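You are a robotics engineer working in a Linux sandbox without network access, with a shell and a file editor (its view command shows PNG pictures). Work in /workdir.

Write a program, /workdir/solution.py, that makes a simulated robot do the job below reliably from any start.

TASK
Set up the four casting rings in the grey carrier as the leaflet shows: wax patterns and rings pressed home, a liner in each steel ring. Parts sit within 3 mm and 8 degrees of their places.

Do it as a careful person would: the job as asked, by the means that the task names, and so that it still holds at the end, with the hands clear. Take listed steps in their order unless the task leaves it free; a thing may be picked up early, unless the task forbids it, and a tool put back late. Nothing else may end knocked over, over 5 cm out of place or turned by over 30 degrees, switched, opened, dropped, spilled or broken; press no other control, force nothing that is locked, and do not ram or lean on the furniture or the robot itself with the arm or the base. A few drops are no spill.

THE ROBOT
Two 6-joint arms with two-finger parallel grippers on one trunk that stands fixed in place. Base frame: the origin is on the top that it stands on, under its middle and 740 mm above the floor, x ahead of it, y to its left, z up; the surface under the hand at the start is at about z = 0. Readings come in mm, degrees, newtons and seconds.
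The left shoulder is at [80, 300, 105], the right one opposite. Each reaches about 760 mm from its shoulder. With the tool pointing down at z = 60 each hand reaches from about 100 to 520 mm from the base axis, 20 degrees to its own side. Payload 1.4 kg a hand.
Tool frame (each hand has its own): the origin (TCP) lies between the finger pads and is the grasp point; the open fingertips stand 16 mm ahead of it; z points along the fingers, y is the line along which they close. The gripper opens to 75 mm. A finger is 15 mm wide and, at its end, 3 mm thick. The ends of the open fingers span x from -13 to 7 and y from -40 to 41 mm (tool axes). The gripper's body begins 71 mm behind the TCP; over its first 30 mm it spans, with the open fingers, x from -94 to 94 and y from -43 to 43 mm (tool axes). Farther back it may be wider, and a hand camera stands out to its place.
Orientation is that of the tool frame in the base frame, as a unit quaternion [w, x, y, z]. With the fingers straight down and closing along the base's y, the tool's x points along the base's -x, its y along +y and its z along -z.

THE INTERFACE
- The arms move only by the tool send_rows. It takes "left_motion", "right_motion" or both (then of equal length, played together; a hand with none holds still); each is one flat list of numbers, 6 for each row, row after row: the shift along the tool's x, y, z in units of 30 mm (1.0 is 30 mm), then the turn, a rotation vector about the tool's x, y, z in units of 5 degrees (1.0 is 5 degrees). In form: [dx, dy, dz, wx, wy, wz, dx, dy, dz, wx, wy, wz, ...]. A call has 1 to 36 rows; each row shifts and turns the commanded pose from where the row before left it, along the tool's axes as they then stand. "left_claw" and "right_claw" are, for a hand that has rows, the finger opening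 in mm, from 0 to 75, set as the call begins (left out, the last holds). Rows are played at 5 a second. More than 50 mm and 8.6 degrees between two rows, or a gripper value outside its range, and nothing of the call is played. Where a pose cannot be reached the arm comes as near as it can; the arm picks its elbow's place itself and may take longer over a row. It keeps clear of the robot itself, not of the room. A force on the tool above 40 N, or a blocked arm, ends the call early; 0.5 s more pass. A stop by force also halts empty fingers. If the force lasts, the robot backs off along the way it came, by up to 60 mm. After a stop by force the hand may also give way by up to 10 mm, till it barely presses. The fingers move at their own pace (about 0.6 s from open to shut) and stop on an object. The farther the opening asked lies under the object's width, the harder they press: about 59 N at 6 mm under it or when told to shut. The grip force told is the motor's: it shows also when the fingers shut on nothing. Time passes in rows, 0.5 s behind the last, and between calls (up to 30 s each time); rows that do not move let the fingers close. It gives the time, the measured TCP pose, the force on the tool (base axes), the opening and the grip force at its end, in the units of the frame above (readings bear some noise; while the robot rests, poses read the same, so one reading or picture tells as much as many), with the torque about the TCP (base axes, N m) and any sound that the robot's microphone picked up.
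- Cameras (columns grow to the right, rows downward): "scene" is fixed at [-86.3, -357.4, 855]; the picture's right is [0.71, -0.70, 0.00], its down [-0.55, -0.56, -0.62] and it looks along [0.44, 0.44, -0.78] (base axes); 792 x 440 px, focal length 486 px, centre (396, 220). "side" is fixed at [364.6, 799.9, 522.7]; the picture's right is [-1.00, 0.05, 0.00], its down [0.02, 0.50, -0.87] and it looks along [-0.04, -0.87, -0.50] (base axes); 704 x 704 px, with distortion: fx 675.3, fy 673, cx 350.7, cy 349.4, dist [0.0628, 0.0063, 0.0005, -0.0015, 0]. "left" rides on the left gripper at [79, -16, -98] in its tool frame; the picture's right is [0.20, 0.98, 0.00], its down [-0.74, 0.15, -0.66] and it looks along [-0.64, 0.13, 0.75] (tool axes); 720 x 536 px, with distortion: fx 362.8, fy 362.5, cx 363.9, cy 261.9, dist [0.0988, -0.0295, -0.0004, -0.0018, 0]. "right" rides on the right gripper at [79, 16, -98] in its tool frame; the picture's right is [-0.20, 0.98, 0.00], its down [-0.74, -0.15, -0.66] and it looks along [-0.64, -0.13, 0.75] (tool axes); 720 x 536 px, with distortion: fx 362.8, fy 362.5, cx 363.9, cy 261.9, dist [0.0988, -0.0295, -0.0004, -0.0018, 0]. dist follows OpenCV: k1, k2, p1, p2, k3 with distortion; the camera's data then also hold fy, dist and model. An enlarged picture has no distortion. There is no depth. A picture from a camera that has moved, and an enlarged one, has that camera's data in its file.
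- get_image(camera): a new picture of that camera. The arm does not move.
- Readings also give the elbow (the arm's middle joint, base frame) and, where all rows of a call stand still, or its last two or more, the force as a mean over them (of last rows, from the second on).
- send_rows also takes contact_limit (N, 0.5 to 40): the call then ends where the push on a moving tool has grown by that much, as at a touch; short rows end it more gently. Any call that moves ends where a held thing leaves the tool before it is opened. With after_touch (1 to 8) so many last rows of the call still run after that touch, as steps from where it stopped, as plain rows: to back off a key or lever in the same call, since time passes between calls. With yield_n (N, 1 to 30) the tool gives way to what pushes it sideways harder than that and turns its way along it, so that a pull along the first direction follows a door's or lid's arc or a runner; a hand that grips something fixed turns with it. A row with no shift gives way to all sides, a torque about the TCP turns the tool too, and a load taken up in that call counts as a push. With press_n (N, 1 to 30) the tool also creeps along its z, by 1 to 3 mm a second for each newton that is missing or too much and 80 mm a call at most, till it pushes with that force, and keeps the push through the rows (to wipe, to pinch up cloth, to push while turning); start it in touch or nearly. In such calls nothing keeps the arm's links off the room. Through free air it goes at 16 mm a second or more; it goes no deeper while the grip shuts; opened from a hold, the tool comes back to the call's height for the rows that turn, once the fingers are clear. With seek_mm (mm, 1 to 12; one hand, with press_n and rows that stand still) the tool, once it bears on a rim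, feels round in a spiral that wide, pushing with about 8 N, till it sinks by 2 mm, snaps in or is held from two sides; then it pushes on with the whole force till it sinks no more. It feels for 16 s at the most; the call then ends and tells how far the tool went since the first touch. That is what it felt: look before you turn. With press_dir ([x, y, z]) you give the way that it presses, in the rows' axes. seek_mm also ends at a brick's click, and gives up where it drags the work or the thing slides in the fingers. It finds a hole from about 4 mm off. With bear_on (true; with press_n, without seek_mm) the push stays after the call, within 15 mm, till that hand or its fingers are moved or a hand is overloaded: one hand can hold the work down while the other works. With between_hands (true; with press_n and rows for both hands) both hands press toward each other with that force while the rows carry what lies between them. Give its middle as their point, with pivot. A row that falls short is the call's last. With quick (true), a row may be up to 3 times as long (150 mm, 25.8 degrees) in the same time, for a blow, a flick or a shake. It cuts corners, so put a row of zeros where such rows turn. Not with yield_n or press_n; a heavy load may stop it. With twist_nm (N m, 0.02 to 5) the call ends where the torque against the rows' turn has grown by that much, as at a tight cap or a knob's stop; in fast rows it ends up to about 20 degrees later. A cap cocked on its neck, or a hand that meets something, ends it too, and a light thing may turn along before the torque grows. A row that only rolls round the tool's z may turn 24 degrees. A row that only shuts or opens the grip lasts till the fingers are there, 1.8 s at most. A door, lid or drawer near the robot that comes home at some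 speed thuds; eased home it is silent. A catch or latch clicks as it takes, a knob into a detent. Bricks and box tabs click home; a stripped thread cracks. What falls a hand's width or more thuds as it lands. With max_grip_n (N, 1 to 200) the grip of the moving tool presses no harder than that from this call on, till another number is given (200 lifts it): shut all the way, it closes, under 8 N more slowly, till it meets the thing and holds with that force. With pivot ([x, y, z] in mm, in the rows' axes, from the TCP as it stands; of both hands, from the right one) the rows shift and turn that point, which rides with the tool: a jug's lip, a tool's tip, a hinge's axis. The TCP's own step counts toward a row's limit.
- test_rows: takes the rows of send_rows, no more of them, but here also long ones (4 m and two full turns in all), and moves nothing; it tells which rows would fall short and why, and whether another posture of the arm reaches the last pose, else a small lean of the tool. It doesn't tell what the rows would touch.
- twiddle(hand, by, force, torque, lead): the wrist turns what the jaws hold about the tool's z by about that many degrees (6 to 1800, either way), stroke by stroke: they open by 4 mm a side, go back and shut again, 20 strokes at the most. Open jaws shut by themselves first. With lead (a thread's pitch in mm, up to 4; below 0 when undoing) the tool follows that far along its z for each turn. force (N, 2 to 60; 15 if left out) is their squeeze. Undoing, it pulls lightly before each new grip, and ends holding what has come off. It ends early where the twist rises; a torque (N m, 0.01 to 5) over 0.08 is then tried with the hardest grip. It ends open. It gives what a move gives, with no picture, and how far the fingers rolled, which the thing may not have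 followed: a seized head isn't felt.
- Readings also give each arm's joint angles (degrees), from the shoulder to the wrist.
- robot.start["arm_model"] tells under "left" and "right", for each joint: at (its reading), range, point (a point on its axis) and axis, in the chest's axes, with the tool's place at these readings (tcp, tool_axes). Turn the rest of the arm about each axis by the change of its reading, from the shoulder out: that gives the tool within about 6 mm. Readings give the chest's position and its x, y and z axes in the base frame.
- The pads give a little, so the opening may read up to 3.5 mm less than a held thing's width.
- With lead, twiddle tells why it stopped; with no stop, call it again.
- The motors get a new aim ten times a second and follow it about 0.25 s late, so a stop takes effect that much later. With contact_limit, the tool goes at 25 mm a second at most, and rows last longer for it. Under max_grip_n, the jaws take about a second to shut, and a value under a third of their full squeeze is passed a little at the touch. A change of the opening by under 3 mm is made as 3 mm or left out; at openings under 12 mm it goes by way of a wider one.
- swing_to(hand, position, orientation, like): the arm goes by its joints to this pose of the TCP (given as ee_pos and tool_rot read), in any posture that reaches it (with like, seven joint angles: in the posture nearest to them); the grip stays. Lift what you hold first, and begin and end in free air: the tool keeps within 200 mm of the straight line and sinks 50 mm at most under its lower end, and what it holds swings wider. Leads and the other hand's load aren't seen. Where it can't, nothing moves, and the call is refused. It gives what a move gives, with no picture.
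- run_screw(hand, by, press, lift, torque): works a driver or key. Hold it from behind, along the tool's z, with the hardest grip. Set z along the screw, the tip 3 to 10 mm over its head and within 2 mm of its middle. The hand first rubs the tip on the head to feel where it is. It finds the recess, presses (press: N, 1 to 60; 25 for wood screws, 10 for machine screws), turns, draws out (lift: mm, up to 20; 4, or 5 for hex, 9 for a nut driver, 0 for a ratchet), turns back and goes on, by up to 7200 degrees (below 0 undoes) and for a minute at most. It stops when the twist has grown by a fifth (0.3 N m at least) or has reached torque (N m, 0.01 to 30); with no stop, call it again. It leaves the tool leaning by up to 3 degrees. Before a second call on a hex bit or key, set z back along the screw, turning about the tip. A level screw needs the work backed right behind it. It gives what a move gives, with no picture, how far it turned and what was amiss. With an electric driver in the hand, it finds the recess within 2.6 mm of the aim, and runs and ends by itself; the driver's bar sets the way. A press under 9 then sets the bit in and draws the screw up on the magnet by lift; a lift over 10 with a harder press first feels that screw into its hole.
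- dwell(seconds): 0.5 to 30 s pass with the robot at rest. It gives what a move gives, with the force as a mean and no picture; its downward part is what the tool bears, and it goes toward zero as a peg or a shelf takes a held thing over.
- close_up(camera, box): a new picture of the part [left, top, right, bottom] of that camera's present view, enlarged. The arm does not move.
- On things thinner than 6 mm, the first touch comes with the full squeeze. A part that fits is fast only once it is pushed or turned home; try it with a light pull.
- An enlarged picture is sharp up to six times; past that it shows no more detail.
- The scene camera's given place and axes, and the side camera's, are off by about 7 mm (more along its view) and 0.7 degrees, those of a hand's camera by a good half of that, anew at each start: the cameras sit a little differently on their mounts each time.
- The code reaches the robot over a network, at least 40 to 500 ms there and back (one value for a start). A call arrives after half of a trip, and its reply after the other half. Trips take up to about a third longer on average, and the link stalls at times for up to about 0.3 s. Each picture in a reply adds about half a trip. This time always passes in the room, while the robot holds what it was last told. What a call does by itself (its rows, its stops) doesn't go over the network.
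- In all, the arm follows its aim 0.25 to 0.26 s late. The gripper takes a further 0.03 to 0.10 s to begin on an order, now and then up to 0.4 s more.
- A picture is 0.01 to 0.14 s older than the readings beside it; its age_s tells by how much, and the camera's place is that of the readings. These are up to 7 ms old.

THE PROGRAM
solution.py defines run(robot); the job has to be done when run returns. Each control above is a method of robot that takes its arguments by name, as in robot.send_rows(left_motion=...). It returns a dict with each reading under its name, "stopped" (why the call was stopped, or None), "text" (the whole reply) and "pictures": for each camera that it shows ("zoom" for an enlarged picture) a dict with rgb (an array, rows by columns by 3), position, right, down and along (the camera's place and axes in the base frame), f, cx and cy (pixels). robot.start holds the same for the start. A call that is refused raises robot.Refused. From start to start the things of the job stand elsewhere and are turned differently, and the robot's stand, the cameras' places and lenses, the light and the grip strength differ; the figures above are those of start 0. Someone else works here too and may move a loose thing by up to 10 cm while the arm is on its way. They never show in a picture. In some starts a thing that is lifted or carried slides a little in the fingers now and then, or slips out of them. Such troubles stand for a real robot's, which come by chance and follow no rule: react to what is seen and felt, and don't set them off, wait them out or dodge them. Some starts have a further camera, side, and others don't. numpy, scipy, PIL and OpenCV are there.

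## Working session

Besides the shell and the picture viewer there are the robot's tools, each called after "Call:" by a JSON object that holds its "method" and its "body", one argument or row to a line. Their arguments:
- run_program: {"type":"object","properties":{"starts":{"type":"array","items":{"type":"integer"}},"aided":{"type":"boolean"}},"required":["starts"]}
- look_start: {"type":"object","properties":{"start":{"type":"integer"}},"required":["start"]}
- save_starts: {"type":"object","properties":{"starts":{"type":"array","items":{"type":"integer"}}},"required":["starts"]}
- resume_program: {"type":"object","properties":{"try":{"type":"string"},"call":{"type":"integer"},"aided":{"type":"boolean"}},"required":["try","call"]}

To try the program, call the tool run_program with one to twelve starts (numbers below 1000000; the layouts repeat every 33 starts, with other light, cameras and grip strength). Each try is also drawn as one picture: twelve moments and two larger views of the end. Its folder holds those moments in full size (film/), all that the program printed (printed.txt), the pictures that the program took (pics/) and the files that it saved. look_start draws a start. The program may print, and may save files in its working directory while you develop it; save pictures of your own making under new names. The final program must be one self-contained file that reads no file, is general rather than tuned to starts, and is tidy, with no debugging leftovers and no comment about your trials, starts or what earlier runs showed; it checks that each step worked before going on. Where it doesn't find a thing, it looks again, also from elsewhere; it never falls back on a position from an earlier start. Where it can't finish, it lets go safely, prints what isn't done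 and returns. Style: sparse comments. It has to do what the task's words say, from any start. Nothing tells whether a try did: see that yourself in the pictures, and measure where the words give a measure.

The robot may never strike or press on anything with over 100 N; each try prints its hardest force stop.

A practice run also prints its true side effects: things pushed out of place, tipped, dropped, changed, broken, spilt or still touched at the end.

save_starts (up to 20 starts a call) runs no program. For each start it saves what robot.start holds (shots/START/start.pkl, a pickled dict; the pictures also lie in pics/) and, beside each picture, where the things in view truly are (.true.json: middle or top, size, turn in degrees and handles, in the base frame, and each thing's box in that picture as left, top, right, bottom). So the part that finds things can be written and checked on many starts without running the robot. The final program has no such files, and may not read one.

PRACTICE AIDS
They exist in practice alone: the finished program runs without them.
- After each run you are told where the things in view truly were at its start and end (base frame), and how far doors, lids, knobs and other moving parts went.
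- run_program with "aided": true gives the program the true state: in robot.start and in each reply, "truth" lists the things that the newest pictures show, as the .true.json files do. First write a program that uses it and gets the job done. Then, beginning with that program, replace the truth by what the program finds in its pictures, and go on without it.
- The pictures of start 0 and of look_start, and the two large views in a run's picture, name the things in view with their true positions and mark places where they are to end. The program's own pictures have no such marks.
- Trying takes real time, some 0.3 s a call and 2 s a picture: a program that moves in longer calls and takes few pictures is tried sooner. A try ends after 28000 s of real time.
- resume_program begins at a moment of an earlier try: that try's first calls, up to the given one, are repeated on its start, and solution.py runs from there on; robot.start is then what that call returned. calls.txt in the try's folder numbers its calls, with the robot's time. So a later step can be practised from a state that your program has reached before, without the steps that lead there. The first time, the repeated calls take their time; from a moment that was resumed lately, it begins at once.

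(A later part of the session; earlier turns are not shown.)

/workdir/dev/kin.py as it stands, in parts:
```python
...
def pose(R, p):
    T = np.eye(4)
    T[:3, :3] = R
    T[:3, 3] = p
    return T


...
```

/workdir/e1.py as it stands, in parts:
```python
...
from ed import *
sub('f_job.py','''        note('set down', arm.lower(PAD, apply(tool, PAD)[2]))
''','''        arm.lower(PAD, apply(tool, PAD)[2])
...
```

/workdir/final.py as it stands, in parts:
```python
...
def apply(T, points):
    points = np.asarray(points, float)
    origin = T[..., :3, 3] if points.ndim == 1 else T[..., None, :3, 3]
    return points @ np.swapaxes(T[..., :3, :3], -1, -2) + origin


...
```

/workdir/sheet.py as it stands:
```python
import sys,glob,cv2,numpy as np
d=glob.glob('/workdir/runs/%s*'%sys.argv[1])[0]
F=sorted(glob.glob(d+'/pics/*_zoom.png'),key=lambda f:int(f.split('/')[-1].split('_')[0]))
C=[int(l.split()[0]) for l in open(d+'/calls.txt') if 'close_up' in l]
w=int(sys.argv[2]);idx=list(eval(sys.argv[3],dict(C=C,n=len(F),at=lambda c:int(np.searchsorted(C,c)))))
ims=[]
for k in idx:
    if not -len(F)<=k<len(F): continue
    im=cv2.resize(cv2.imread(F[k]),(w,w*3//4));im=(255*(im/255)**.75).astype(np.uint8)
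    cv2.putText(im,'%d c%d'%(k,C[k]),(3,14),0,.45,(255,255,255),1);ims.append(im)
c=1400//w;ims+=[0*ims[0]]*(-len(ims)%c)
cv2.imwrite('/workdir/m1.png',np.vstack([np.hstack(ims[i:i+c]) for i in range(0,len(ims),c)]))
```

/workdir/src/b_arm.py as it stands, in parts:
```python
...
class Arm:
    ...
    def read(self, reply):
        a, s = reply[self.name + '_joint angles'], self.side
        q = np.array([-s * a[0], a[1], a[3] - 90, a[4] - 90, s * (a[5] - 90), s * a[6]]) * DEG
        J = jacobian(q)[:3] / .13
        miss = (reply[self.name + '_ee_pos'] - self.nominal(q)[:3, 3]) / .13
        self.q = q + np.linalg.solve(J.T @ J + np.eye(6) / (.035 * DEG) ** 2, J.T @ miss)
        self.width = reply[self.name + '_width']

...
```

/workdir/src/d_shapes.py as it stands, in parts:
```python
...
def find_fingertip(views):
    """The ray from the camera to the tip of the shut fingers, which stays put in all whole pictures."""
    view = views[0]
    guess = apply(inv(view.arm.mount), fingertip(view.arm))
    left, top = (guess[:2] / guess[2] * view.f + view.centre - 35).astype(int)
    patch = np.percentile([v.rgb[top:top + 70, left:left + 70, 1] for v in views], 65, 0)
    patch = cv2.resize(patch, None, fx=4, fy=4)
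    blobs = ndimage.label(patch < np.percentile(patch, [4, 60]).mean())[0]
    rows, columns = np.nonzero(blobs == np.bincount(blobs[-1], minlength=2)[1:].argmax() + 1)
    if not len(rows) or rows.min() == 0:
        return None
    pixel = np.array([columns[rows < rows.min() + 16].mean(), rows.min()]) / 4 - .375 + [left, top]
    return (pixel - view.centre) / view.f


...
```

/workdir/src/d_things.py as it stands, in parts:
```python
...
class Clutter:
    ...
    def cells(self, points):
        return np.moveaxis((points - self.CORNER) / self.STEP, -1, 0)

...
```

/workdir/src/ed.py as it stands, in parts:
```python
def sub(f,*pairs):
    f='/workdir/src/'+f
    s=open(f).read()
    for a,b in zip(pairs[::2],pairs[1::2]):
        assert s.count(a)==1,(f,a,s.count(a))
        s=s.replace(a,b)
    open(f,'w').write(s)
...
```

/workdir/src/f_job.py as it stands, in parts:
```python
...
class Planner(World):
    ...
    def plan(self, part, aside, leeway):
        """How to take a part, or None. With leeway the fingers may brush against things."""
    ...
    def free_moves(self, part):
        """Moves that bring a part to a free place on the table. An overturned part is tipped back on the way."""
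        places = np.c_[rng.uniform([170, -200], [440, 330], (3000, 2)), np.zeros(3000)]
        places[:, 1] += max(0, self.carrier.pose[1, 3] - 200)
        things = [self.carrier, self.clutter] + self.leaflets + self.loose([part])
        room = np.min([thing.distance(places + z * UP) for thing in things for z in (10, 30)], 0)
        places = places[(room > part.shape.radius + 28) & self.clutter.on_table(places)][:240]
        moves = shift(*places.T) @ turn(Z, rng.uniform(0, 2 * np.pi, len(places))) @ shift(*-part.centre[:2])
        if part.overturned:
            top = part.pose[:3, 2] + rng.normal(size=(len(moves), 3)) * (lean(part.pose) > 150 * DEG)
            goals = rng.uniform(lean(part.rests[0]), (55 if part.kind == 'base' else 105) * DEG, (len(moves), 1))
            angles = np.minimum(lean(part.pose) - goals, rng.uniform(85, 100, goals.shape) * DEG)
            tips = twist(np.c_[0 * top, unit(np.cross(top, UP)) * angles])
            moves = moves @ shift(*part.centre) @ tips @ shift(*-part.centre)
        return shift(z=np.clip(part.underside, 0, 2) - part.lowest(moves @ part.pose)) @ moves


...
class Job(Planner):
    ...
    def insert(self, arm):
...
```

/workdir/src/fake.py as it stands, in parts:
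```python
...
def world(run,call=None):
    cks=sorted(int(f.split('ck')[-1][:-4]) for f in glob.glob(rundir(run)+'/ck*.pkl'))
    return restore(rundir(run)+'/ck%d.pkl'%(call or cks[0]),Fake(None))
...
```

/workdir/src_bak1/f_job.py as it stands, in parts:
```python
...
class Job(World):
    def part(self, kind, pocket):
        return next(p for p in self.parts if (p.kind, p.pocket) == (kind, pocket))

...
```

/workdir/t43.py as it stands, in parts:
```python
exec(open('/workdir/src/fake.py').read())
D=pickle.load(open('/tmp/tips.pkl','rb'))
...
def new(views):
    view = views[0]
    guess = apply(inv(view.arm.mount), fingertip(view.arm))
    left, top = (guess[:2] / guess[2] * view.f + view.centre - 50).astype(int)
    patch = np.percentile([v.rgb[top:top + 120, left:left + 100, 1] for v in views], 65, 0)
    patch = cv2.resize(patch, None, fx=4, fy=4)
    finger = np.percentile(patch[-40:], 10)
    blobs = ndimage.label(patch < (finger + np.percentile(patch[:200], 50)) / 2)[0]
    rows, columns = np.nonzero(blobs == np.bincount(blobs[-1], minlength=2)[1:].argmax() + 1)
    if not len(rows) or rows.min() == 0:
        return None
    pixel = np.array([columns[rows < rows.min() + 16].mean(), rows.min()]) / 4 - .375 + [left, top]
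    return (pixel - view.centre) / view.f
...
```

View /workdir/m1.png

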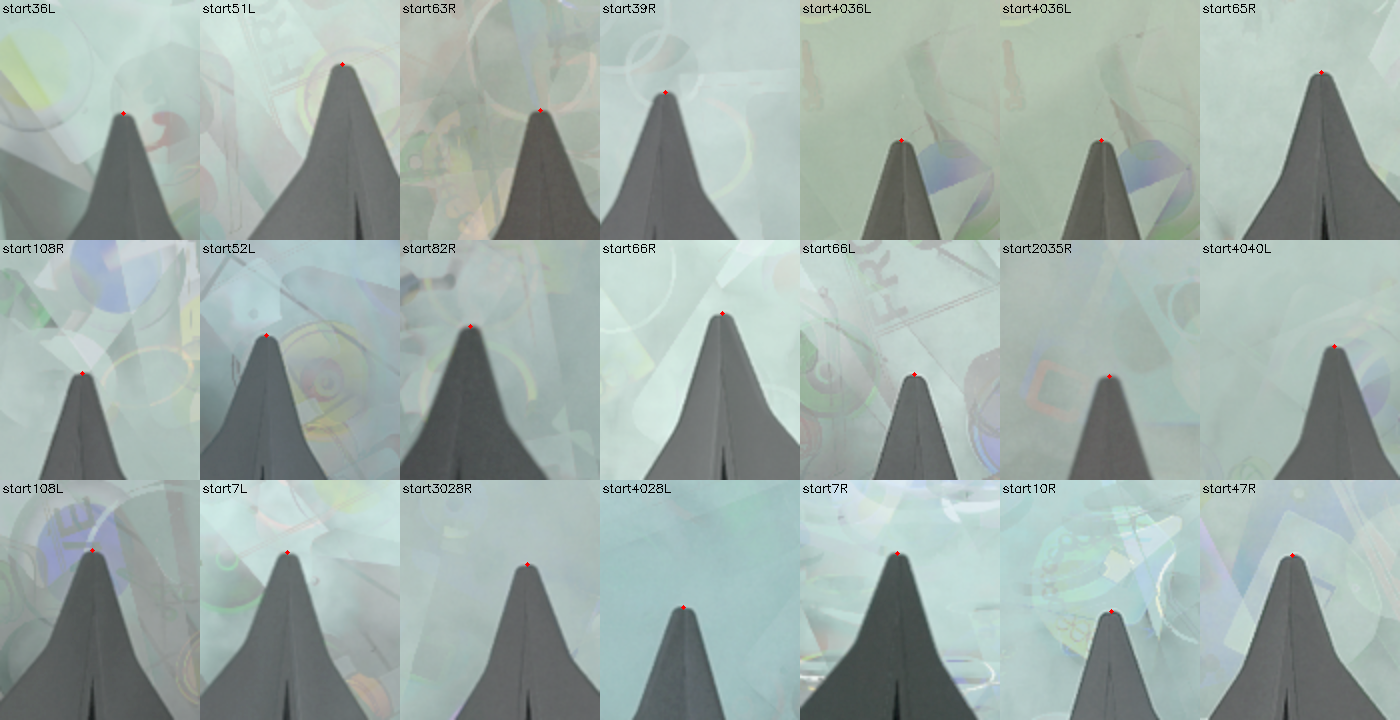

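```bash
cd /workdir && python3 - <<'E'
import sys
sys.path.insert(0,'/workdir/src')
from ed import *
print(open('/workdir/src/ed.py').read())
E
cat tidy.py
```

```text
def sub(f,*pairs):
    f='/workdir/src/'+f
    s=open(f).read()
    for a,b in zip(pairs[::2],pairs[1::2]):
        assert s.count(a)==1,(f,a,s.count(a))
        s=s.replace(a,b)
    open(f,'w').write(s)
def cut(f,a,b,new):
    f='/workdir/src/'+f
    s=open(f).read();i=s.index(a);j=s.index(b,i) if b else len(s)
    open(f,'w').write(s[:i]+new+s[j:])

import glob,re,ast
s=''.join(open(f).read() for f in sorted(glob.glob('/workdir/src/[a-f]_*.py')))
s=re.sub(r"except (\w+) as reason:\n( +)note\([^\n]*\n(?!\2)",r"except \1:\n\2continue\n",s)
s=re.sub(r"(?m)^ *(note|show|checkpoint)\(.*\n","",s)
assert s.count("        self.robot = robot\n")==1
s=s.replace("        self.robot = robot\n","")
tree=ast.parse(s)
open('/workdir/final.py','w').write(s)
# unused names
import collections
loads=collections.Counter(n.id for n in ast.walk(tree) if isinstance(n,ast.Name) and isinstance(n.ctx,ast.Load))
attrs=collections.Counter(n.attr for n in ast.walk(tree) if isinstance(n,ast.Attribute) and isinstance(n.ctx,ast.Load))
for n in ast.walk(tree):
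    if isinstance(n,(ast.FunctionDef,ast.ClassDef)) and not loads[n.name] and not attrs[n.name] and not n.name.startswith('__'): print('unused def',n.name)
    if isinstance(n,ast.Attribute) and isinstance(n.ctx,ast.Store) and not attrs[n.attr]: print('unused attr',n.attr,n.lineno)
    if isinstance(n,ast.FunctionDef):
        L={m.id for m in ast.walk(n) if isinstance(m,ast.Name) and isinstance(m.ctx,ast.Load)}
        for m in ast.walk(n):
            if isinstance(m,ast.Name) and isinstance(m.ctx,ast.Store) and m.id not in L and m.id!='_': print('unused local',n.name,m.id,m.lineno)
        for a in n.args.args:
            if a.arg not in L and a.arg!='self': print('unused arg',n.name,a.arg)
for n in tree.body:
    if isinstance(n,ast.Assign):
        for m in ast.walk(n):
            if isinstance(m,ast.Name) and isinstance(m.ctx,ast.Store) and not loads[m.id]: print('unused const',m.id)
import builtins
defined={n.id for n in ast.walk(tree) if isinstance(n,ast.Name) and isinstance(n.ctx,ast.Store)}|{n.name for n in ast.walk(tree) if isinstance(n,(ast.FunctionDef,ast.ClassDef,ast.ExceptHandler))}|{n.arg for n in ast.walk(tree) if isinstance(n,ast.arg)}|{(a.asname or a.name) for n in ast.walk(tree) if isinstance(n,(ast.Import,ast.ImportFrom)) for a in n.names}|set(dir(builtins))
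print('undefined',set(loads)-defined)
print(len(s.split('\n')),'lines; longest',max(map(len,s.split('\n'))),'; over 125:',[i+1 for i,l in enumerate(s.split('\n')) if len(l)>125])
```

```bash
cd /workdir && python3 sheet.py 045_start4040 280 "list(range(at(260)-4,at(260)+6))+list(range(at(753)-4,at(753)+6))" && cp m1.png m2.png && python3 sheet.py 045_start4054 280 "list(range(at(263)-4,at(263)+6))+list(range(at(1042)-4,at(1042)+6))" && python3 -c "
import cv2,numpy as np
cv2.imwrite('m2.png',np.vstack([cv2.imread('m2.png'),cv2.imread('m1.png')]))"; sed -n 254,263p runs/045_start4040/calls.txt; sed -n 746,756p runs/045_start4040/calls.txt;  sed -n 257,266p runs/045_start4054/calls.txt; sed -n 1035,1045p runs/045_start4054/calls.txt
```

```text
254 480.0 s test_rows
255 482.0 s send_rows
256 482.2 s close_up
257 483.7 s test_rows
258 487.7 s send_rows
259 489.0 s send_rows
260 490.0 s swing_to
261 490.9 s swing_to
262 491.2 s test_rows
263 494.1 s send_rows
746 1367.4 s send_rows
747 1368.7 s send_rows
748 1370.5 s send_rows
749 1371.8 s send_rows
750 1372.1 s test_rows
751 1374.5 s send_rows
752 1376.0 s send_rows
753 1377.0 s swing_to
754 1378.0 s swing_to
755 1378.2 s test_rows
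756 1386.2 s send_rows
257 428.5 s send_rows
258 430.7 s send_rows
259 432.0 s send_rows
260 432.1 s test_rows
261 435.8 s send_rows
262 437.3 s send_rows
263 438.1 s swing_to
264 439.0 s swing_to
265 439.2 s test_rows
266 446.0 s send_rows
1035 1670.9 s send_rows
1036 1671.1 s test_rows
1037 1673.1 s send_rows
1038 1673.2 s close_up
1039 1673.8 s test_rows
1040 1679.9 s send_rows
1041 1680.8 s send_rows
1042 1681.7 s swing_to
1043 1682.5 s swing_to
1044 1682.8 s test_rows
1045 1687.6 s send_rows
```

View /workdir/m2.png

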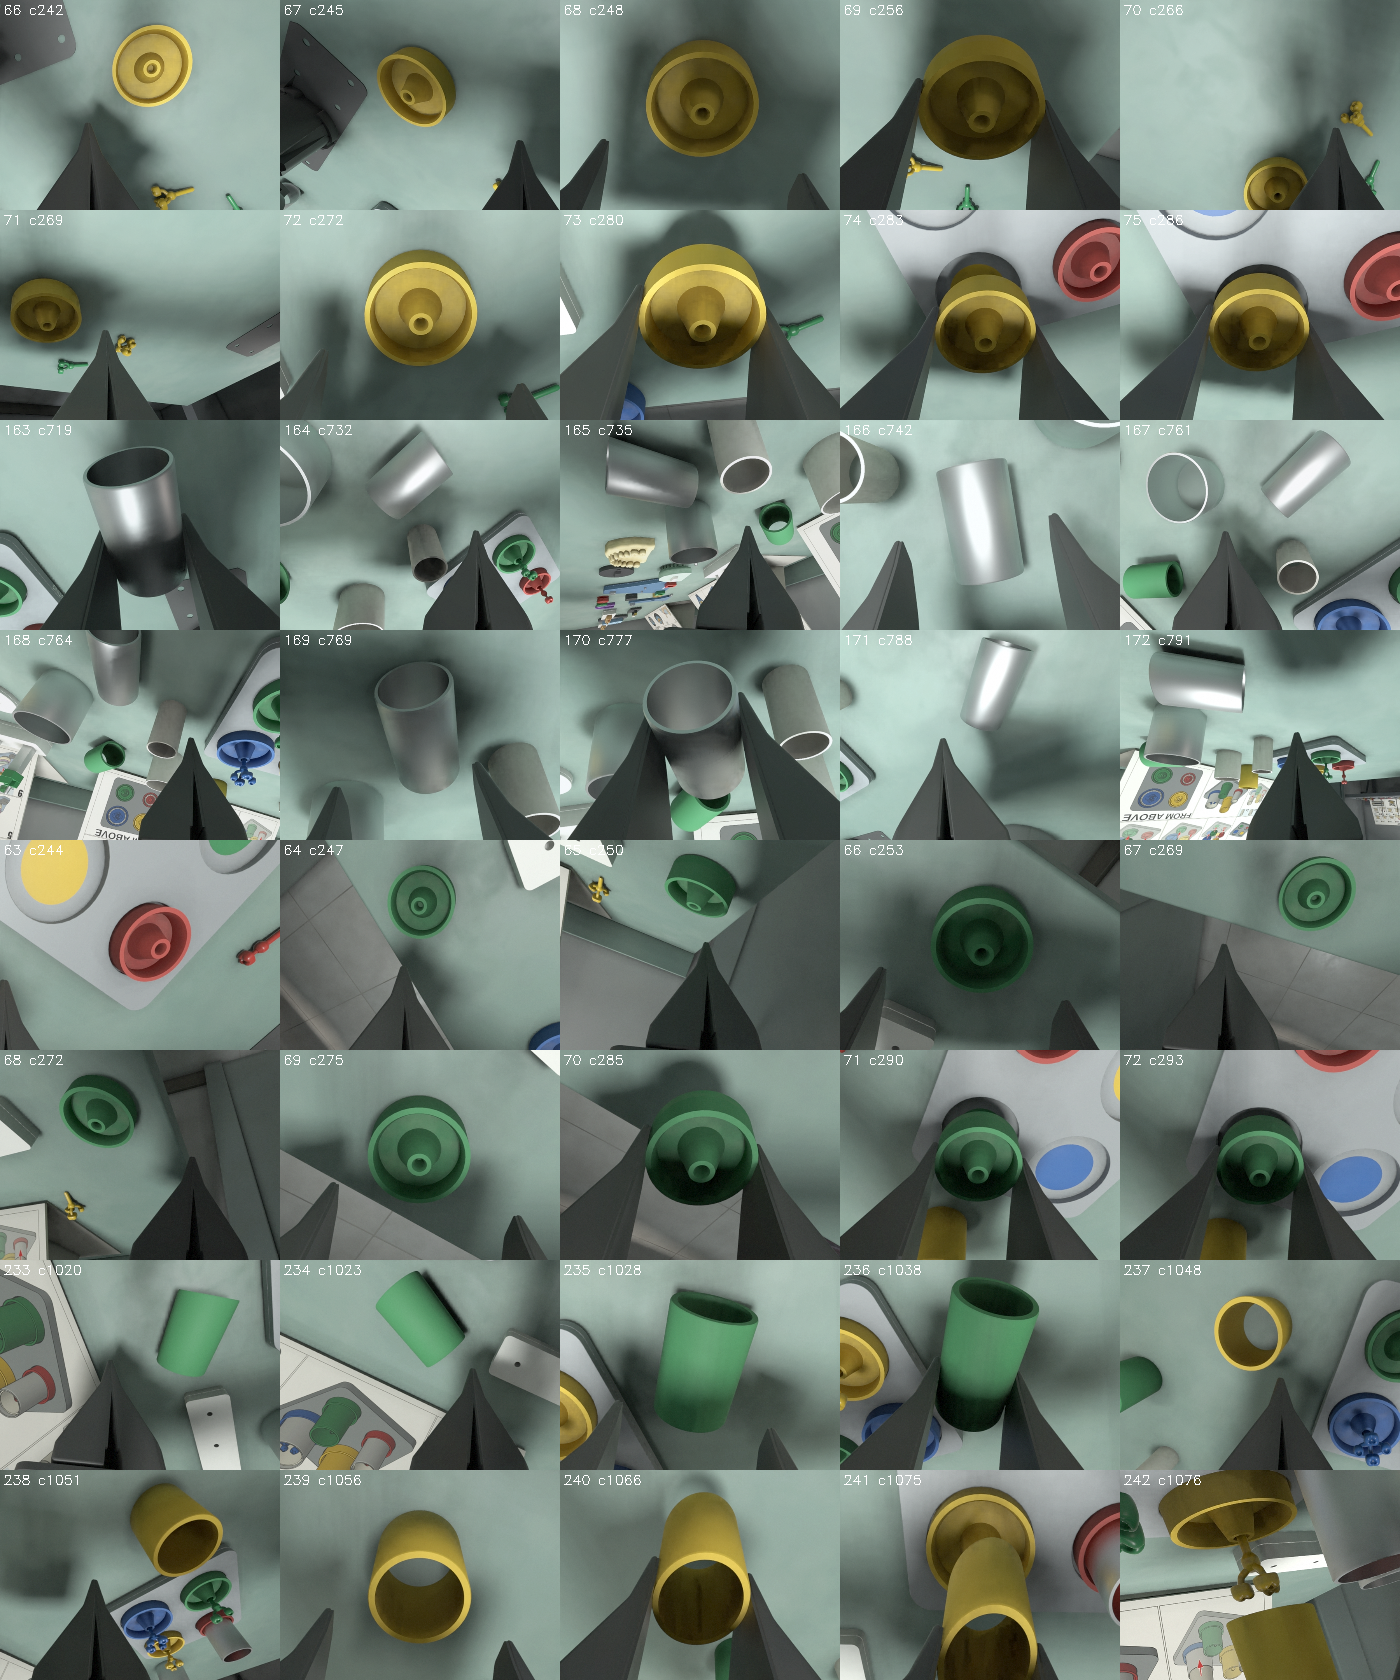

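```bash
cd /workdir && cat > t44.py <<'E'
exec(open('/workdir/src/fake.py').read())
seen=set();ims=[]
for d in sorted(glob.glob('/workdir/runs/0[34]*'))[::-1]:
    s=int(d.split('start')[-1])%33
    if s in seen or not glob.glob(d+'/ck*.pkl'): continue
    try: w=world(d.split('/')[-1])
    except Exception as e: continue
    seen.add(s)
    c=w.clutter
    im=np.dstack([c.table*120+c.bare*100]*3).astype(np.uint8)
    p=w.parts[4]
    if p.pose is None: p=w.parts[0]
    P=apply(w.free_moves(p),p.centre)
    for x,y,_ in np.array(c.cells(P)).T.astype(int): im[x,y]=(0,0,255)
    im=np.ascontiguousarray(im[::-1,::-1])
    cv2.putText(im,'%d %d'%(s,P[:,1].max()),(2,12),0,.45,(0,255,0),1)
    ims.append(im)
ims+=[0*ims[0]]*(-len(ims)%5)
cv2.imwrite('m1.png',np.vstack([np.hstack(ims[i:i+5]) for i in range(0,len(ims),5)]))
E
python3 t44.py
```

```text
(no output)
```

View /workdir/m1.png

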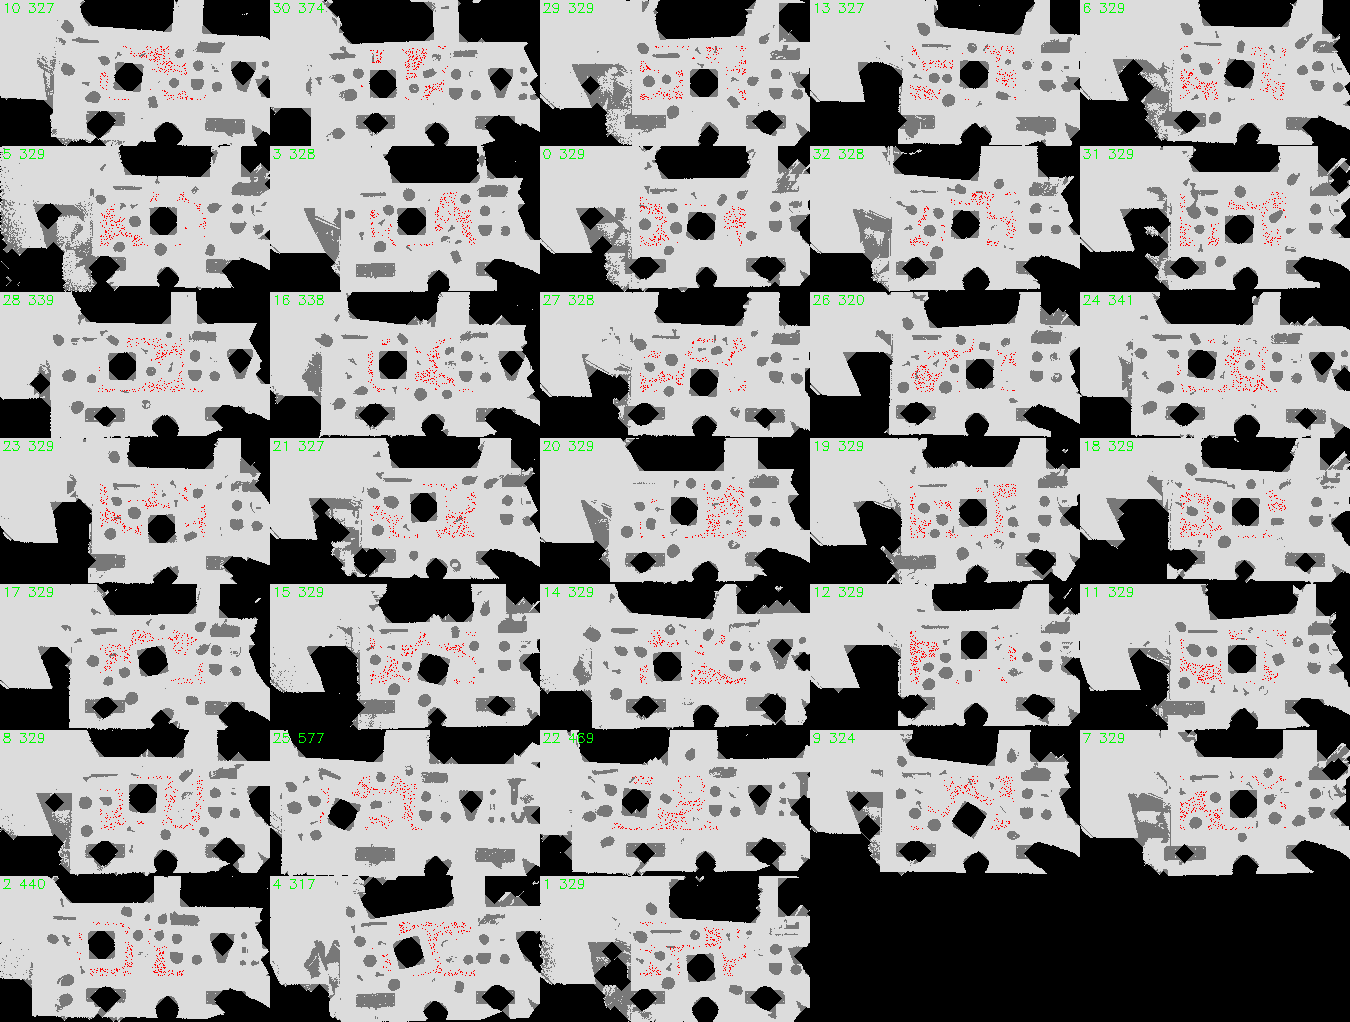

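```bash
cd /workdir && python3 - <<'E'
import sys
sys.path.insert(0,'/workdir/src')
from ed import *
sub('d_shapes.py',
"""view.centre - 35).astype(int)
    patch = np.percentile([v.rgb[top:top + 70, left:left + 70, 1] for v in views], 65, 0)
    patch = cv2.resize(patch, None, fx=4, fy=4)
    blobs = ndimage.label(patch < np.percentile(patch, [4, 60]).mean())[0]
""",
"""view.centre - 50).astype(int)
    patch = np.percentile([v.rgb[top:top + 120, left:left + 100, 1] for v in views], 65, 0)
    patch = cv2.resize(patch, None, fx=4, fy=4)
    finger, table = np.percentile(patch[-40:], 10), np.median(patch[:200])
    blobs = ndimage.label(patch < (finger + table) / 2)[0]
""")
E
cat > t45.py <<'E'
exec(open('/workdir/src/fake.py').read())
import re,multiprocessing as mp,time
def note(*a): pass
cases=[]
for d in sorted(glob.glob('/workdir/runs/0[34]*')):
    if d.split('/')[-1]<'036' or not os.path.exists(d+'/log.txt'): continue
    L=open(d+'/log.txt').read().split('\n');ck=None
    for l in L:
        m=re.match(r'\[(\d+)\] ===== (.*) t=',l)
        if m: ck,name,first=int(m[1]),m[2],True
        m=re.match(r'\[\d+\] plan (.*) worth (\S+) .* True Grip',l)
        if m and m[1]==name and first: cases.append((d.split('/')[-1],ck,name,float(m[2])));first=False
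print(len(cases))
orig=Planner.free_moves
def limited(self,part):
    moves=np.vstack([orig(self,part) for _ in range(2)])
    return moves[apply(moves,part.centre)[:,1]<self.carrier.pose[1,3]+270][:240]
def go(c):
    run,ck,name,worth=c
    try: w=world(run,ck)
    except Exception as e: return None
    if w.carrier.pose[1,3]>60: return None
    p=next(p for p in w.parts if p.name==name)
    if p.pose is None: return None
    for a in w.arms:a.subject=p
    out=[]
    for f in (orig,limited):
        Planner.free_moves=f
        pl=w.plan(p,False,0)
        out.append((round(pl.worth,1),None if pl.move is None else round(apply(pl.move,p.centre)[1])) if pl else None)
    return c,out
with mp.Pool(os.cpu_count()) as P:
    for r in P.imap(go,cases):
        if r: print(*r,flush=True)
E
nproc; OMP_NUM_THREADS=1 timeout 560 python3 t45.py
```

```text
2
129
('037_start44', 274, 'yellow sprue base', -3.3) [(np.float64(7.7), None), (np.float64(7.7), None)]
('037_start44', 433, 'red wax pattern', 14.2) [(np.float64(10.7), None), (np.float64(10.7), None)]
('037_start44', 585, 'green wax pattern', 14.6) [(np.float64(15.0), 201), (np.float64(15.0), 168)]
('037_start44', 674, 'yellow wax pattern', 8.7) [(np.float64(8.4), 239), (np.float64(8.4), 168)]
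('037_start44', 759, 'blue wax pattern', 15.0) [(np.float64(11.1), 150), (np.float64(11.9), 213)]
('037_start44', 929, 'green silicone ring', 14.1) [(np.float64(15.0), 167), (np.float64(15.0), -115)]
('037_start45', 450, 'green wax pattern', 9.7) [(np.float64(9.7), None), (np.float64(10.3), -116)]
('037_start45', 502, 'green wax pattern', 15.0) [(np.float64(15.0), 238), (np.float64(15.0), 272)]
('037_start45', 823, 'green silicone ring', 15.0) [(np.float64(15.0), 137), (np.float64(14.7), 182)]
('039_start48', 457, 'green wax pattern', 15.0) [(np.float64(15.0), 163), (np.float64(15.0), 218)]
('039_start51', 575, 'small steel ring', 14.6) [(np.float64(14.0), -128), (np.float64(14.1), -100)]
('039_start52', 402, 'red wax pattern', 15.0) [(np.float64(15.0), 153), (np.float64(15.0), 253)]
('039_start52', 689, 'yellow wax pattern', 15.0) [(np.float64(15.0), 211), (np.float64(15.0), 160)]
('039_start52', 929, 'small steel ring', 15.0) [(np.float64(15.0), -178), (np.float64(15.0), -174)]
('039_start52', 1025, 'green silicone ring', 2.1) [(np.float64(1.9), 213), (np.float64(2.3), -131)]
('040_start54', 529, 'green wax pattern', -5.2) [(np.float64(-4.8), 215), (np.float64(-4.8), 180)]
('040_start56', 481, 'green wax pattern', 15.0) [(np.float64(15.0), 304), (np.float64(14.6), -61)]
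('040_start56', 578, 'yellow wax pattern', 15.0) [(np.float64(15.0), -100), (np.float64(15.0), 160)]
('040_start59', 309, 'yellow sprue base', -27.6) [(np.float64(17.0), None), (np.float64(17.0), None)]
('040_start59', 524, 'red wax pattern', 11.1) [(np.float64(8.8), 206), (np.float64(8.8), 88)]
('040_start59', 830, 'small steel ring', 15.0) [(np.float64(15.0), 240), (np.float64(15.0), -152)]
('040_start59', 933, 'green silicone ring', 15.0) [(np.float64(15.0), None), (np.float64(15.0), None)]
('040_start60', 339, 'red wax pattern', 11.9) [(np.float64(15.0), 329), (np.float64(15.0), 126)]
('040_start60', 431, 'green wax pattern', 14.2) [(np.float64(12.7), 228), (np.float64(12.6), 237)]
('040_start60', 618, 'blue wax pattern', 10.8) [(np.float64(9.4), -189), (np.float64(9.4), -194)]
('040_start60', 787, 'green silicone ring', 14.2) [(np.float64(14.8), None), (np.float64(14.8), None)]
('041_start62', 361, 'red wax pattern', 15.0) [(np.float64(15.0), 181), (np.float64(15.0), -158)]
('041_start62', 469, 'green wax pattern', 15.0) [(np.float64(15.0), 185), (np.float64(15.0), 168)]
('041_start62', 671, 'yellow wax pattern', 8.2) [(np.float64(2.3), 167), (np.float64(2.3), 190)]
('041_start62', 698, 'yellow wax pattern', 9.2) [(np.float64(-18.3), 132), (np.float64(-18.9), 169)]
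('041_start62', 752, 'yellow wax pattern', 3.8) [(np.float64(-23.5), 132), (np.float64(-24.1), 169)]
('041_start62', 837, 'yellow wax pattern', 8.6) [(np.float64(4.4), 217), (np.float64(4.4), 227)]
('041_start62', 883, 'green silicone ring', 14.8) [(np.float64(14.0), 161), (np.float64(14.1), 156)]
('041_start64', 527, 'yellow wax pattern', 9.7) [(np.float64(4.6), 240), (np.float64(4.6), 194)]
('041_start64', 611, 'blue wax pattern', 15.0) [(np.float64(15.0), 239), (np.float64(15.0), 261)]
('041_start64', 625, 'blue wax pattern', 9.2) [(np.float64(9.7), 295), (np.float64(10.0), 298)]
('041_start64', 791, 'green silicone ring', 15.0) [(np.float64(15.0), 230), (np.float64(15.0), 218)]
('041_start65', 493, 'green wax pattern', 3.7) [(np.float64(4.4), 195), (np.float64(4.4), 205)]
('041_start65', 507, 'green wax pattern', 3.1) [(np.float64(2.1), 264), (np.float64(2.1), 177)]
('041_start65', 595, 'yellow wax pattern', 14.6) [(np.float64(15.0), 260), (np.float64(14.3), 249)]
('041_start66', 421, 'green wax pattern', 15.0) [(np.float64(15.0), 146), (np.float64(14.7), 179)]
('041_start66', 515, 'yellow wax pattern', 15.0) [(np.float64(15.0), 248), (np.float64(15.0), 185)]
('041_start66', 605, 'blue wax pattern', 6.0) [(np.float64(1.9), 243), (np.float64(1.9), 200)]
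('041_start66', 722, 'small steel ring', 15.0) [(np.float64(15.0), -126), (np.float64(15.0), -126)]
('041_start66', 820, 'green silicone ring', 15.0) [(np.float64(14.0), None), (np.float64(14.0), None)]
('042_start38', 539, 'yellow wax pattern', 15.0) [(np.float64(15.0), 243), (np.float64(15.0), 136)]
('042_start38', 631, 'blue wax pattern', 8.7) [(np.float64(10.1), 183), (np.float64(10.1), 140)]
('042_start39', 425, 'yellow wax pattern', 15.0) [(np.float64(14.9), -112), (np.float64(15.0), -162)]
('042_start39', 510, 'blue wax pattern', 15.0) [(np.float64(15.0), 193), (np.float64(15.0), 268)]
('042_start39', 682, 'green silicone ring', 15.0) [(np.float64(15.0), 215), (np.float64(15.0), 175)]
('042_start46', 358, 'red wax pattern', 11.2) [(np.float64(11.8), -194), (np.float64(11.1), -169)]
('042_start46', 674, 'small steel ring', 11.0) [(np.float64(11.3), -120), (np.float64(11.3), -179)]
('042_start95', 320, 'red wax pattern', 15.0) [(np.float64(15.0), 144), (np.float64(15.0), -56)]
('042_start95', 422, 'green wax pattern', 15.0) [(np.float64(15.0), 171), (np.float64(15.0), 255)]
('042_start95', 519, 'yellow wax pattern', -18.4) [(np.float64(3.7), 179), (np.float64(2.7), 177)]
('042_start95', 548, 'yellow wax pattern', 3.2) [(np.float64(15.0), 291), (np.float64(15.0), 145)]
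('042_start95', 712, 'small steel ring', 7.7) [None, None]
('042_start95', 771, 'small steel ring', 10.0) [(np.float64(17.0), None), (np.float64(17.0), None)]
('042_start95', 861, 'green silicone ring', 15.0) [(np.float64(15.0), -117), (np.float64(15.0), -149)]
```

```bash
cd /workdir && python3 - <<'E'
import sys
sys.path.insert(0,'/workdir/src')
from ed import *
sub('f_job.py',
"""        places[:, 1] += max(0, self.carrier.pose[1, 3] - 200)
""",
"""        places[:, 1] += max(0, self.carrier.pose[1, 3] - 200)
        places = places[places[:, 1] < self.carrier.pose[1, 3] + 270]
""")
E
python3 tidy.py && cp final.py solution.py && cp final.py final_v2.py && cp -r src src_bak12 && diff final_v1.py solution.py
```

```text
unused def run
unused arg hides eye
undefined set()
2243 lines; longest 124 ; over 125: []
819,820c819,820
<     left, top = (guess[:2] / guess[2] * view.f + view.centre - 35).astype(int)
<     patch = np.percentile([v.rgb[top:top + 70, left:left + 70, 1] for v in views], 65, 0)
---
>     left, top = (guess[:2] / guess[2] * view.f + view.centre - 50).astype(int)
>     patch = np.percentile([v.rgb[top:top + 120, left:left + 100, 1] for v in views], 65, 0)
822c822,823
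<     blobs = ndimage.label(patch < np.percentile(patch, [4, 60]).mean())[0]
---
>     finger, table = np.percentile(patch[-40:], 10), np.median(patch[:200])
>     blobs = ndimage.label(patch < (finger + table) / 2)[0]
1722a1724
>         places = places[places[:, 1] < self.carrier.pose[1, 3] + 270]
```

Call:
{"method": "run_program", "body": {
  "starts": [4036,5019,5021,5022,5027,5029]
}}

```text
start 4036: the program ran to its end; ended at 2621 s after 1372 calls; force stops 0; side effects: none; picture: runs/047_start4036/film.png
truly, at the start (base frame, mm): ring carrier middle [270.0, 192.0, 7.0], turned -94.0 degrees; red sprue base middle [347.0, 316.0, 11.0], turned -62.0 degrees; small ring liner middle [264.0, 53.0, 25.0], turned 68.0 degrees; green sprue base middle [505.0, 510.0, 11.0], turned 23.0 degrees; yellow sprue base middle [292.0, 498.0, 11.0], turned -2.0 degrees; blue sprue base middle [164.0, 360.0, 11.0], turned 4.0 degrees; large ring liner middle [406.0, -51.0, 25.0], turned 123.0 degrees; red wax pattern middle [387.0, 130.0, 4.0], turned -119.0 degrees; small steel ring middle [462.0, 171.0, 17.0], turned -21.0 degrees; green wax pattern middle [435.0, 538.0, 4.0], turned -32.0 degrees; green silicone ring middle [154.0, 66.0, 20.0], turned 109.0 degrees; yellow wax pattern middle [228.0, 408.0, 6.0], turned -177.0 degrees; yellow silicone ring middle [257.0, -33.0, 27.0], turned -131.0 degrees; blue wax pattern middle [376.0, 253.0, 7.0], turned 30.0 degrees; large steel ring middle [47.0, 119.0, 27.0], turned 52.0 degrees; incisal pin middle [439.0, -237.0, 49.0], turned -90.0 degrees
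truly, at the end (base frame, mm): ring carrier middle [270.0, 192.0, 7.0], turned -94.0 degrees; red sprue base middle [237.0, 232.0, 19.0], turned 9.0 degrees; small ring liner middle [237.0, 232.0, 39.0], turned 63.0 degrees; green sprue base middle [232.0, 158.0, 19.0], turned 59.0 degrees; yellow sprue base middle [306.0, 227.0, 19.0], turned 128.0 degrees; blue sprue base middle [302.0, 154.0, 19.0], turned -37.0 degrees; large ring liner middle [302.0, 153.0, 39.0], turned 80.0 degrees; red wax pattern middle [237.0, 232.0, 38.0], turned -132.0 degrees; small steel ring middle [237.0, 232.0, 41.0], turned 91.0 degrees; green wax pattern middle [232.0, 159.0, 38.0], turned 108.0 degrees; green silicone ring middle [232.0, 158.0, 41.0], turned 88.0 degrees; yellow wax pattern middle [305.0, 226.0, 38.0], turned -110.0 degrees; yellow silicone ring middle [306.0, 227.0, 41.0], turned -149.0 degrees; blue wax pattern middle [302.0, 154.0, 38.0], turned -2.0 degrees; large steel ring middle [302.0, 154.0, 41.0], turned 69.0 degrees; articulator frame middle [307.0, -375.0, 11.0], turned -90.0 degrees

start 5019: the program ran to its end; ended at 1847 s after 1043 calls; force stops 0; side effects: none; picture: runs/047_start5019/film.png
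truly, at the start (base frame, mm): ring carrier middle [299.0, 110.0, 7.0], turned -90.0 degrees; red sprue base middle [342.0, 422.0, 11.0], turned -75.0 degrees; small ring liner middle [193.0, -115.0, 25.0], turned -145.0 degrees; green sprue base middle [359.0, 228.0, 11.0], turned 0.0 degrees; yellow sprue base middle [178.0, 274.0, 11.0], turned -32.0 degrees; blue sprue base middle [434.0, 128.0, 11.0], turned 58.0 degrees; large ring liner middle [205.0, -51.0, 25.0], turned -101.0 degrees; red wax pattern middle [168.0, 131.0, 4.0], turned 168.0 degrees; small steel ring middle [428.0, 32.0, 17.0], turned 100.0 degrees; green wax pattern middle [301.0, 262.0, 4.0], turned -135.0 degrees; green silicone ring middle [125.0, -99.0, 20.0], turned 111.0 degrees; yellow wax pattern middle [260.0, -78.0, 6.0], turned -130.0 degrees; yellow silicone ring middle [409.0, -151.0, 27.0], turned 60.0 degrees; blue wax pattern middle [230.0, 366.0, 7.0], turned 73.0 degrees; large steel ring middle [104.0, 74.0, 27.0], turned 12.0 degrees; red post middle [442.0, -290.0, 53.0], turned -90.0 degrees
truly, at the end (base frame, mm): ring carrier middle [299.0, 110.0, 7.0], turned -90.0 degrees; red sprue base middle [262.0, 147.0, 19.0], turned 51.0 degrees; small ring liner middle [262.0, 146.0, 39.0], turned -50.0 degrees; green sprue base middle [262.0, 73.0, 19.0], turned 11.0 degrees; yellow sprue base middle [332.0, 147.0, 19.0], turned -28.0 degrees; blue sprue base middle [332.0, 73.0, 19.0], turned 80.0 degrees; large ring liner middle [332.0, 73.0, 39.0], turned -168.0 degrees; small steel ring middle [262.0, 147.0, 41.0], turned 68.0 degrees; green wax pattern middle [263.0, 73.0, 38.0], turned -31.0 degrees; green silicone ring middle [262.0, 73.0, 41.0], turned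 -69.0 degrees; yellow wax pattern middle [334.0, 147.0, 38.0], turned 28.0 degrees; yellow silicone ring middle [332.0, 147.0, 41.0], turned 104.0 degrees; blue wax pattern middle [332.0, 73.0, 38.0], turned 29.0 degrees; large steel ring middle [332.0, 73.0, 41.0], turned 76.0 degrees; black mounting plate middle [249.0, -350.0, 6.0], turned -90.0 degrees; articulator frame middle [307.0, -475.0, 11.0], turned -90.0 degrees

start 5021: the program ran to its end; ended at 2193 s after 1231 calls; force stops 0; side effects: none; picture: runs/047_start5021/film.png
truly, at the start (base frame, mm): ring carrier middle [276.0, 19.0, 7.0], turned -89.0 degrees; red sprue base middle [379.0, 331.0, 11.0], turned -153.0 degrees; small ring liner middle [422.0, -3.0, 25.0], turned -76.0 degrees; green sprue base middle [146.0, 233.0, 11.0], turned 78.0 degrees; yellow sprue base middle [273.0, 158.0, 11.0], turned 23.0 degrees; blue sprue base middle [138.0, 28.0, 11.0], turned -112.0 degrees; large ring liner middle [432.0, -139.0, 25.0], turned -165.0 degrees; red wax pattern middle [540.0, 325.0, 4.0], turned 41.0 degrees; small steel ring middle [310.0, -115.0, 17.0], turned 146.0 degrees; green wax pattern middle [353.0, 163.0, 4.0], turned -157.0 degrees; green silicone ring middle [142.0, -216.0, 20.0], turned 16.0 degrees; yellow wax pattern middle [343.0, 226.0, 6.0], turned -120.0 degrees; yellow silicone ring middle [349.0, -225.0, 27.0], turned -26.0 degrees; blue wax pattern middle [485.0, 54.0, 7.0], turned -103.0 degrees; large steel ring middle [199.0, -130.0, 27.0], turned -51.0 degrees; green post middle [442.0, -338.0, 53.0], turned -90.0 degrees
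truly, at the end (base frame, mm): ring carrier middle [276.0, 19.0, 7.0], turned -89.0 degrees; red sprue base middle [239.0, 55.0, 19.0], turned -79.0 degrees; small ring liner middle [238.0, 55.0, 39.0], turned -42.0 degrees; green sprue base middle [241.0, -19.0, 19.0], turned -90.0 degrees; yellow sprue base middle [309.0, 58.0, 19.0], turned 52.0 degrees; blue sprue base middle [310.0, -18.0, 19.0], turned -124.0 degrees; large ring liner middle [311.0, -18.0, 39.0], turned -87.0 degrees; red wax pattern middle [239.0, 55.0, 38.0], turned 64.0 degrees; small steel ring middle [239.0, 55.0, 41.0], turned 173.0 degrees; green wax pattern middle [241.0, -19.0, 38.0], turned 100.0 degrees; green silicone ring middle [241.0, -19.0, 41.0], turned -135.0 degrees; yellow wax pattern middle [308.0, 56.0, 38.0], turned -103.0 degrees; yellow silicone ring middle [309.0, 58.0, 41.0], turned 69.0 degrees; blue wax pattern middle [310.0, -18.0, 38.0], turned -3.0 degrees; large steel ring middle [310.0, -18.0, 41.0], turned 91.0 degrees; black mounting plate middle [249.0, -450.0, 6.0], turned -90.0 degrees

start 5022: the program ran to its end; ended at 1723 s after 1139 calls; force stops 0; side effects: none; picture: runs/047_start5022/film.png
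truly, at the start (base frame, mm): ring carrier middle [295.0, 39.0, 7.0], turned -95.0 degrees; red sprue base middle [367.0, 306.0, 11.0], turned -7.0 degrees; small ring liner middle [171.0, -82.0, 25.0], turned 147.0 degrees; green sprue base middle [508.0, 306.0, 11.0], turned -168.0 degrees; yellow sprue base middle [76.0, 151.0, 11.0], turned 8.0 degrees; blue sprue base middle [317.0, 206.0, 11.0], turned 60.0 degrees; large ring liner middle [457.0, -256.0, 25.0], turned -103.0 degrees; red wax pattern middle [491.0, 160.0, 4.0], turned 1.0 degrees; small steel ring middle [324.0, -159.0, 17.0], turned 74.0 degrees; green wax pattern middle [171.0, 260.0, 4.0], turned 34.0 degrees; green silicone ring middle [432.0, 38.0, 20.0], turned -102.0 degrees; yellow wax pattern middle [426.0, -122.0, 6.0], turned -49.0 degrees; yellow silicone ring middle [328.0, -274.0, 27.0], turned 85.0 degrees; blue wax pattern middle [171.0, 74.0, 7.0], turned 172.0 degrees; large steel ring middle [183.0, -234.0, 27.0], turned -7.0 degrees; green post middle [442.0, -338.0, 53.0], turned -90.0 degrees
truly, at the end (base frame, mm): ring carrier middle [295.0, 39.0, 7.0], turned -95.0 degrees; red sprue base middle [263.0, 80.0, 19.0], turned -36.0 degrees; small ring liner middle [262.0, 79.0, 39.0], turned 149.0 degrees; green sprue base middle [256.0, 5.0, 19.0], turned 65.0 degrees; yellow sprue base middle [332.0, 73.0, 19.0], turned 120.0 degrees; blue sprue base middle [326.0, 0.0, 19.0], turned 31.0 degrees; large ring liner middle [326.0, 0.0, 39.0], turned -121.0 degrees; red wax pattern middle [263.0, 80.0, 38.0], turned 58.0 degrees; small steel ring middle [263.0, 80.0, 41.0], turned 63.0 degrees; green wax pattern middle [256.0, 6.0, 38.0], turned 70.0 degrees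; green silicone ring middle [256.0, 5.0, 41.0], turned 63.0 degrees; yellow wax pattern middle [334.0, 72.0, 38.0], turned 13.0 degrees; yellow silicone ring middle [332.0, 73.0, 41.0], turned -160.0 degrees; blue wax pattern middle [326.0, 0.0, 38.0], turned -3.0 degrees; large steel ring middle [326.0, 0.0, 41.0], turned -61.0 degrees; black mounting plate middle [249.0, -450.0, 6.0], turned -90.0 degrees

start 5027: the program ran to its end; ended at 2156 s after 1371 calls; force stops 0; side effects: none; picture: runs/047_start5027/film.png
truly, at the start (base frame, mm): ring carrier middle [299.0, 10.0, 7.0], turned -90.0 degrees; red sprue base middle [463.0, 311.0, 11.0], turned 176.0 degrees; small ring liner middle [445.0, -35.0, 25.0], turned 84.0 degrees; green sprue base middle [340.0, 159.0, 11.0], turned 147.0 degrees; yellow sprue base middle [187.0, 300.0, 11.0], turned -57.0 degrees; blue sprue base middle [347.0, 245.0, 11.0], turned 14.0 degrees; large ring liner middle [143.0, -92.0, 25.0], turned -126.0 degrees; red wax pattern middle [404.0, 15.0, 4.0], turned 22.0 degrees; small steel ring middle [379.0, -134.0, 17.0], turned 153.0 degrees; green wax pattern middle [156.0, 154.0, 4.0], turned -102.0 degrees; green silicone ring middle [295.0, -164.0, 20.0], turned 120.0 degrees; yellow wax pattern middle [141.0, -2.0, 6.0], turned 124.0 degrees; yellow silicone ring middle [383.0, -268.0, 27.0], turned 57.0 degrees; blue wax pattern middle [158.0, 47.0, 7.0], turned -90.0 degrees; large steel ring middle [196.0, -215.0, 27.0], turned 96.0 degrees; green post middle [442.0, -338.0, 53.0], turned -90.0 degrees
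truly, at the end (base frame, mm): ring carrier middle [299.0, 10.0, 7.0], turned -90.0 degrees; red sprue base middle [263.0, 47.0, 19.0], turned 30.0 degrees; small ring liner middle [262.0, 47.0, 39.0], turned -30.0 degrees; green sprue base middle [263.0, -27.0, 19.0], turned 5.0 degrees; yellow sprue base middle [333.0, 46.0, 19.0], turned 115.0 degrees; blue sprue base middle [333.0, -28.0, 19.0], turned 128.0 degrees; large ring liner middle [333.0, -28.0, 39.0], turned -177.0 degrees; small steel ring middle [263.0, 47.0, 41.0], turned -157.0 degrees; green wax pattern middle [263.0, -26.0, 38.0], turned 41.0 degrees; green silicone ring middle [263.0, -27.0, 41.0], turned -45.0 degrees; yellow wax pattern middle [332.0, 45.0, 38.0], turned -110.0 degrees; yellow silicone ring middle [333.0, 46.0, 41.0], turned -123.0 degrees; blue wax pattern middle [333.0, -28.0, 38.0], turned 1.0 degrees; large steel ring middle [333.0, -28.0, 41.0], turned 53.0 degrees; black mounting plate middle [249.0, -450.0, 6.0], turned -90.0 degrees; yellow lower model middle [253.0, -350.0, 12.0], turned -90.0 degrees

start 5029: the program ran to its end; ended at 2454 s after 1422 calls; force stops 0; side effects: none; picture: runs/047_start5029/film.png
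truly, at the start (base frame, mm): ring carrier middle [299.0, 10.0, 7.0], turned -90.0 degrees; red sprue base middle [279.0, 143.0, 11.0], turned 5.0 degrees; small ring liner middle [367.0, -158.0, 25.0], turned -159.0 degrees; green sprue base middle [281.0, 207.0, 11.0], turned 95.0 degrees; yellow sprue base middle [520.0, 262.0, 11.0], turned -177.0 degrees; blue sprue base middle [172.0, 133.0, 11.0], turned -87.0 degrees; large ring liner middle [352.0, -251.0, 25.0], turned -112.0 degrees; red wax pattern middle [438.0, -46.0, 4.0], turned -93.0 degrees; small steel ring middle [239.0, -260.0, 17.0], turned -7.0 degrees; green wax pattern middle [152.0, -13.0, 4.0], turned 45.0 degrees; green silicone ring middle [199.0, -129.0, 20.0], turned 163.0 degrees; yellow wax pattern middle [346.0, 324.0, 6.0], turned 151.0 degrees; yellow silicone ring middle [434.0, 23.0, 27.0], turned 87.0 degrees; blue wax pattern middle [284.0, 290.0, 7.0], turned 146.0 degrees; large steel ring middle [118.0, -150.0, 27.0], turned 37.0 degrees; green post middle [442.0, -338.0, 53.0], turned -90.0 degrees
truly, at the end (base frame, mm): ring carrier middle [299.0, 10.0, 7.0], turned -90.0 degrees; red sprue base middle [262.0, 47.0, 19.0], turned 146.0 degrees; small ring liner middle [262.0, 48.0, 39.0], turned -130.0 degrees; green sprue base middle [263.0, -26.0, 19.0], turned -31.0 degrees; yellow sprue base middle [333.0, 47.0, 19.0], turned -163.0 degrees; blue sprue base middle [333.0, -26.0, 19.0], turned -118.0 degrees; large ring liner middle [333.0, -27.0, 39.0], turned 77.0 degrees; red wax pattern middle [262.0, 47.0, 38.0], turned 144.0 degrees; small steel ring middle [262.0, 47.0, 41.0], turned -155.0 degrees; green wax pattern middle [263.0, -26.0, 38.0],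 turned 69.0 degrees; green silicone ring middle [263.0, -26.0, 41.0], turned -164.0 degrees; yellow wax pattern middle [331.0, 46.0, 38.0], turned -108.0 degrees; yellow silicone ring middle [333.0, 47.0, 41.0], turned 46.0 degrees; blue wax pattern middle [333.0, -26.0, 38.0], turned -5.0 degrees; large steel ring middle [333.0, -26.0, 41.0], turned -55.0 degrees; black mounting plate middle [249.0, -450.0, 6.0], turned -90.0 degrees
```

```bash
cd /workdir; cmp solution.py final_v2.py && echo same; for d in runs/047*; do echo "== $d: printed: $(cat $d/printed.txt | head -5)"; grep swing_to $d/calls.txt | awk '$1>2{printf "%s ", $1} END{print ""}'; done
```

```text
same
== runs/047_start4036: printed: 

== runs/047_start5019: printed: 

== runs/047_start5021: printed: 

== runs/047_start5022: printed: 

== runs/047_start5027: printed: 

== runs/047_start5029: printed: 
```

```bash
cd /workdir && python3 sheet.py 047_start5019 280 "range(n-20,n)" && cp m1.png m2.png && python3 sheet.py 047_start5027 280 "range(n-20,n)" && python3 -c "
import cv2,numpy as np
cv2.imwrite('m2.png',np.vstack([cv2.imread('m2.png'),cv2.imread('m1.png')]))"
```

```text
(no output)
```

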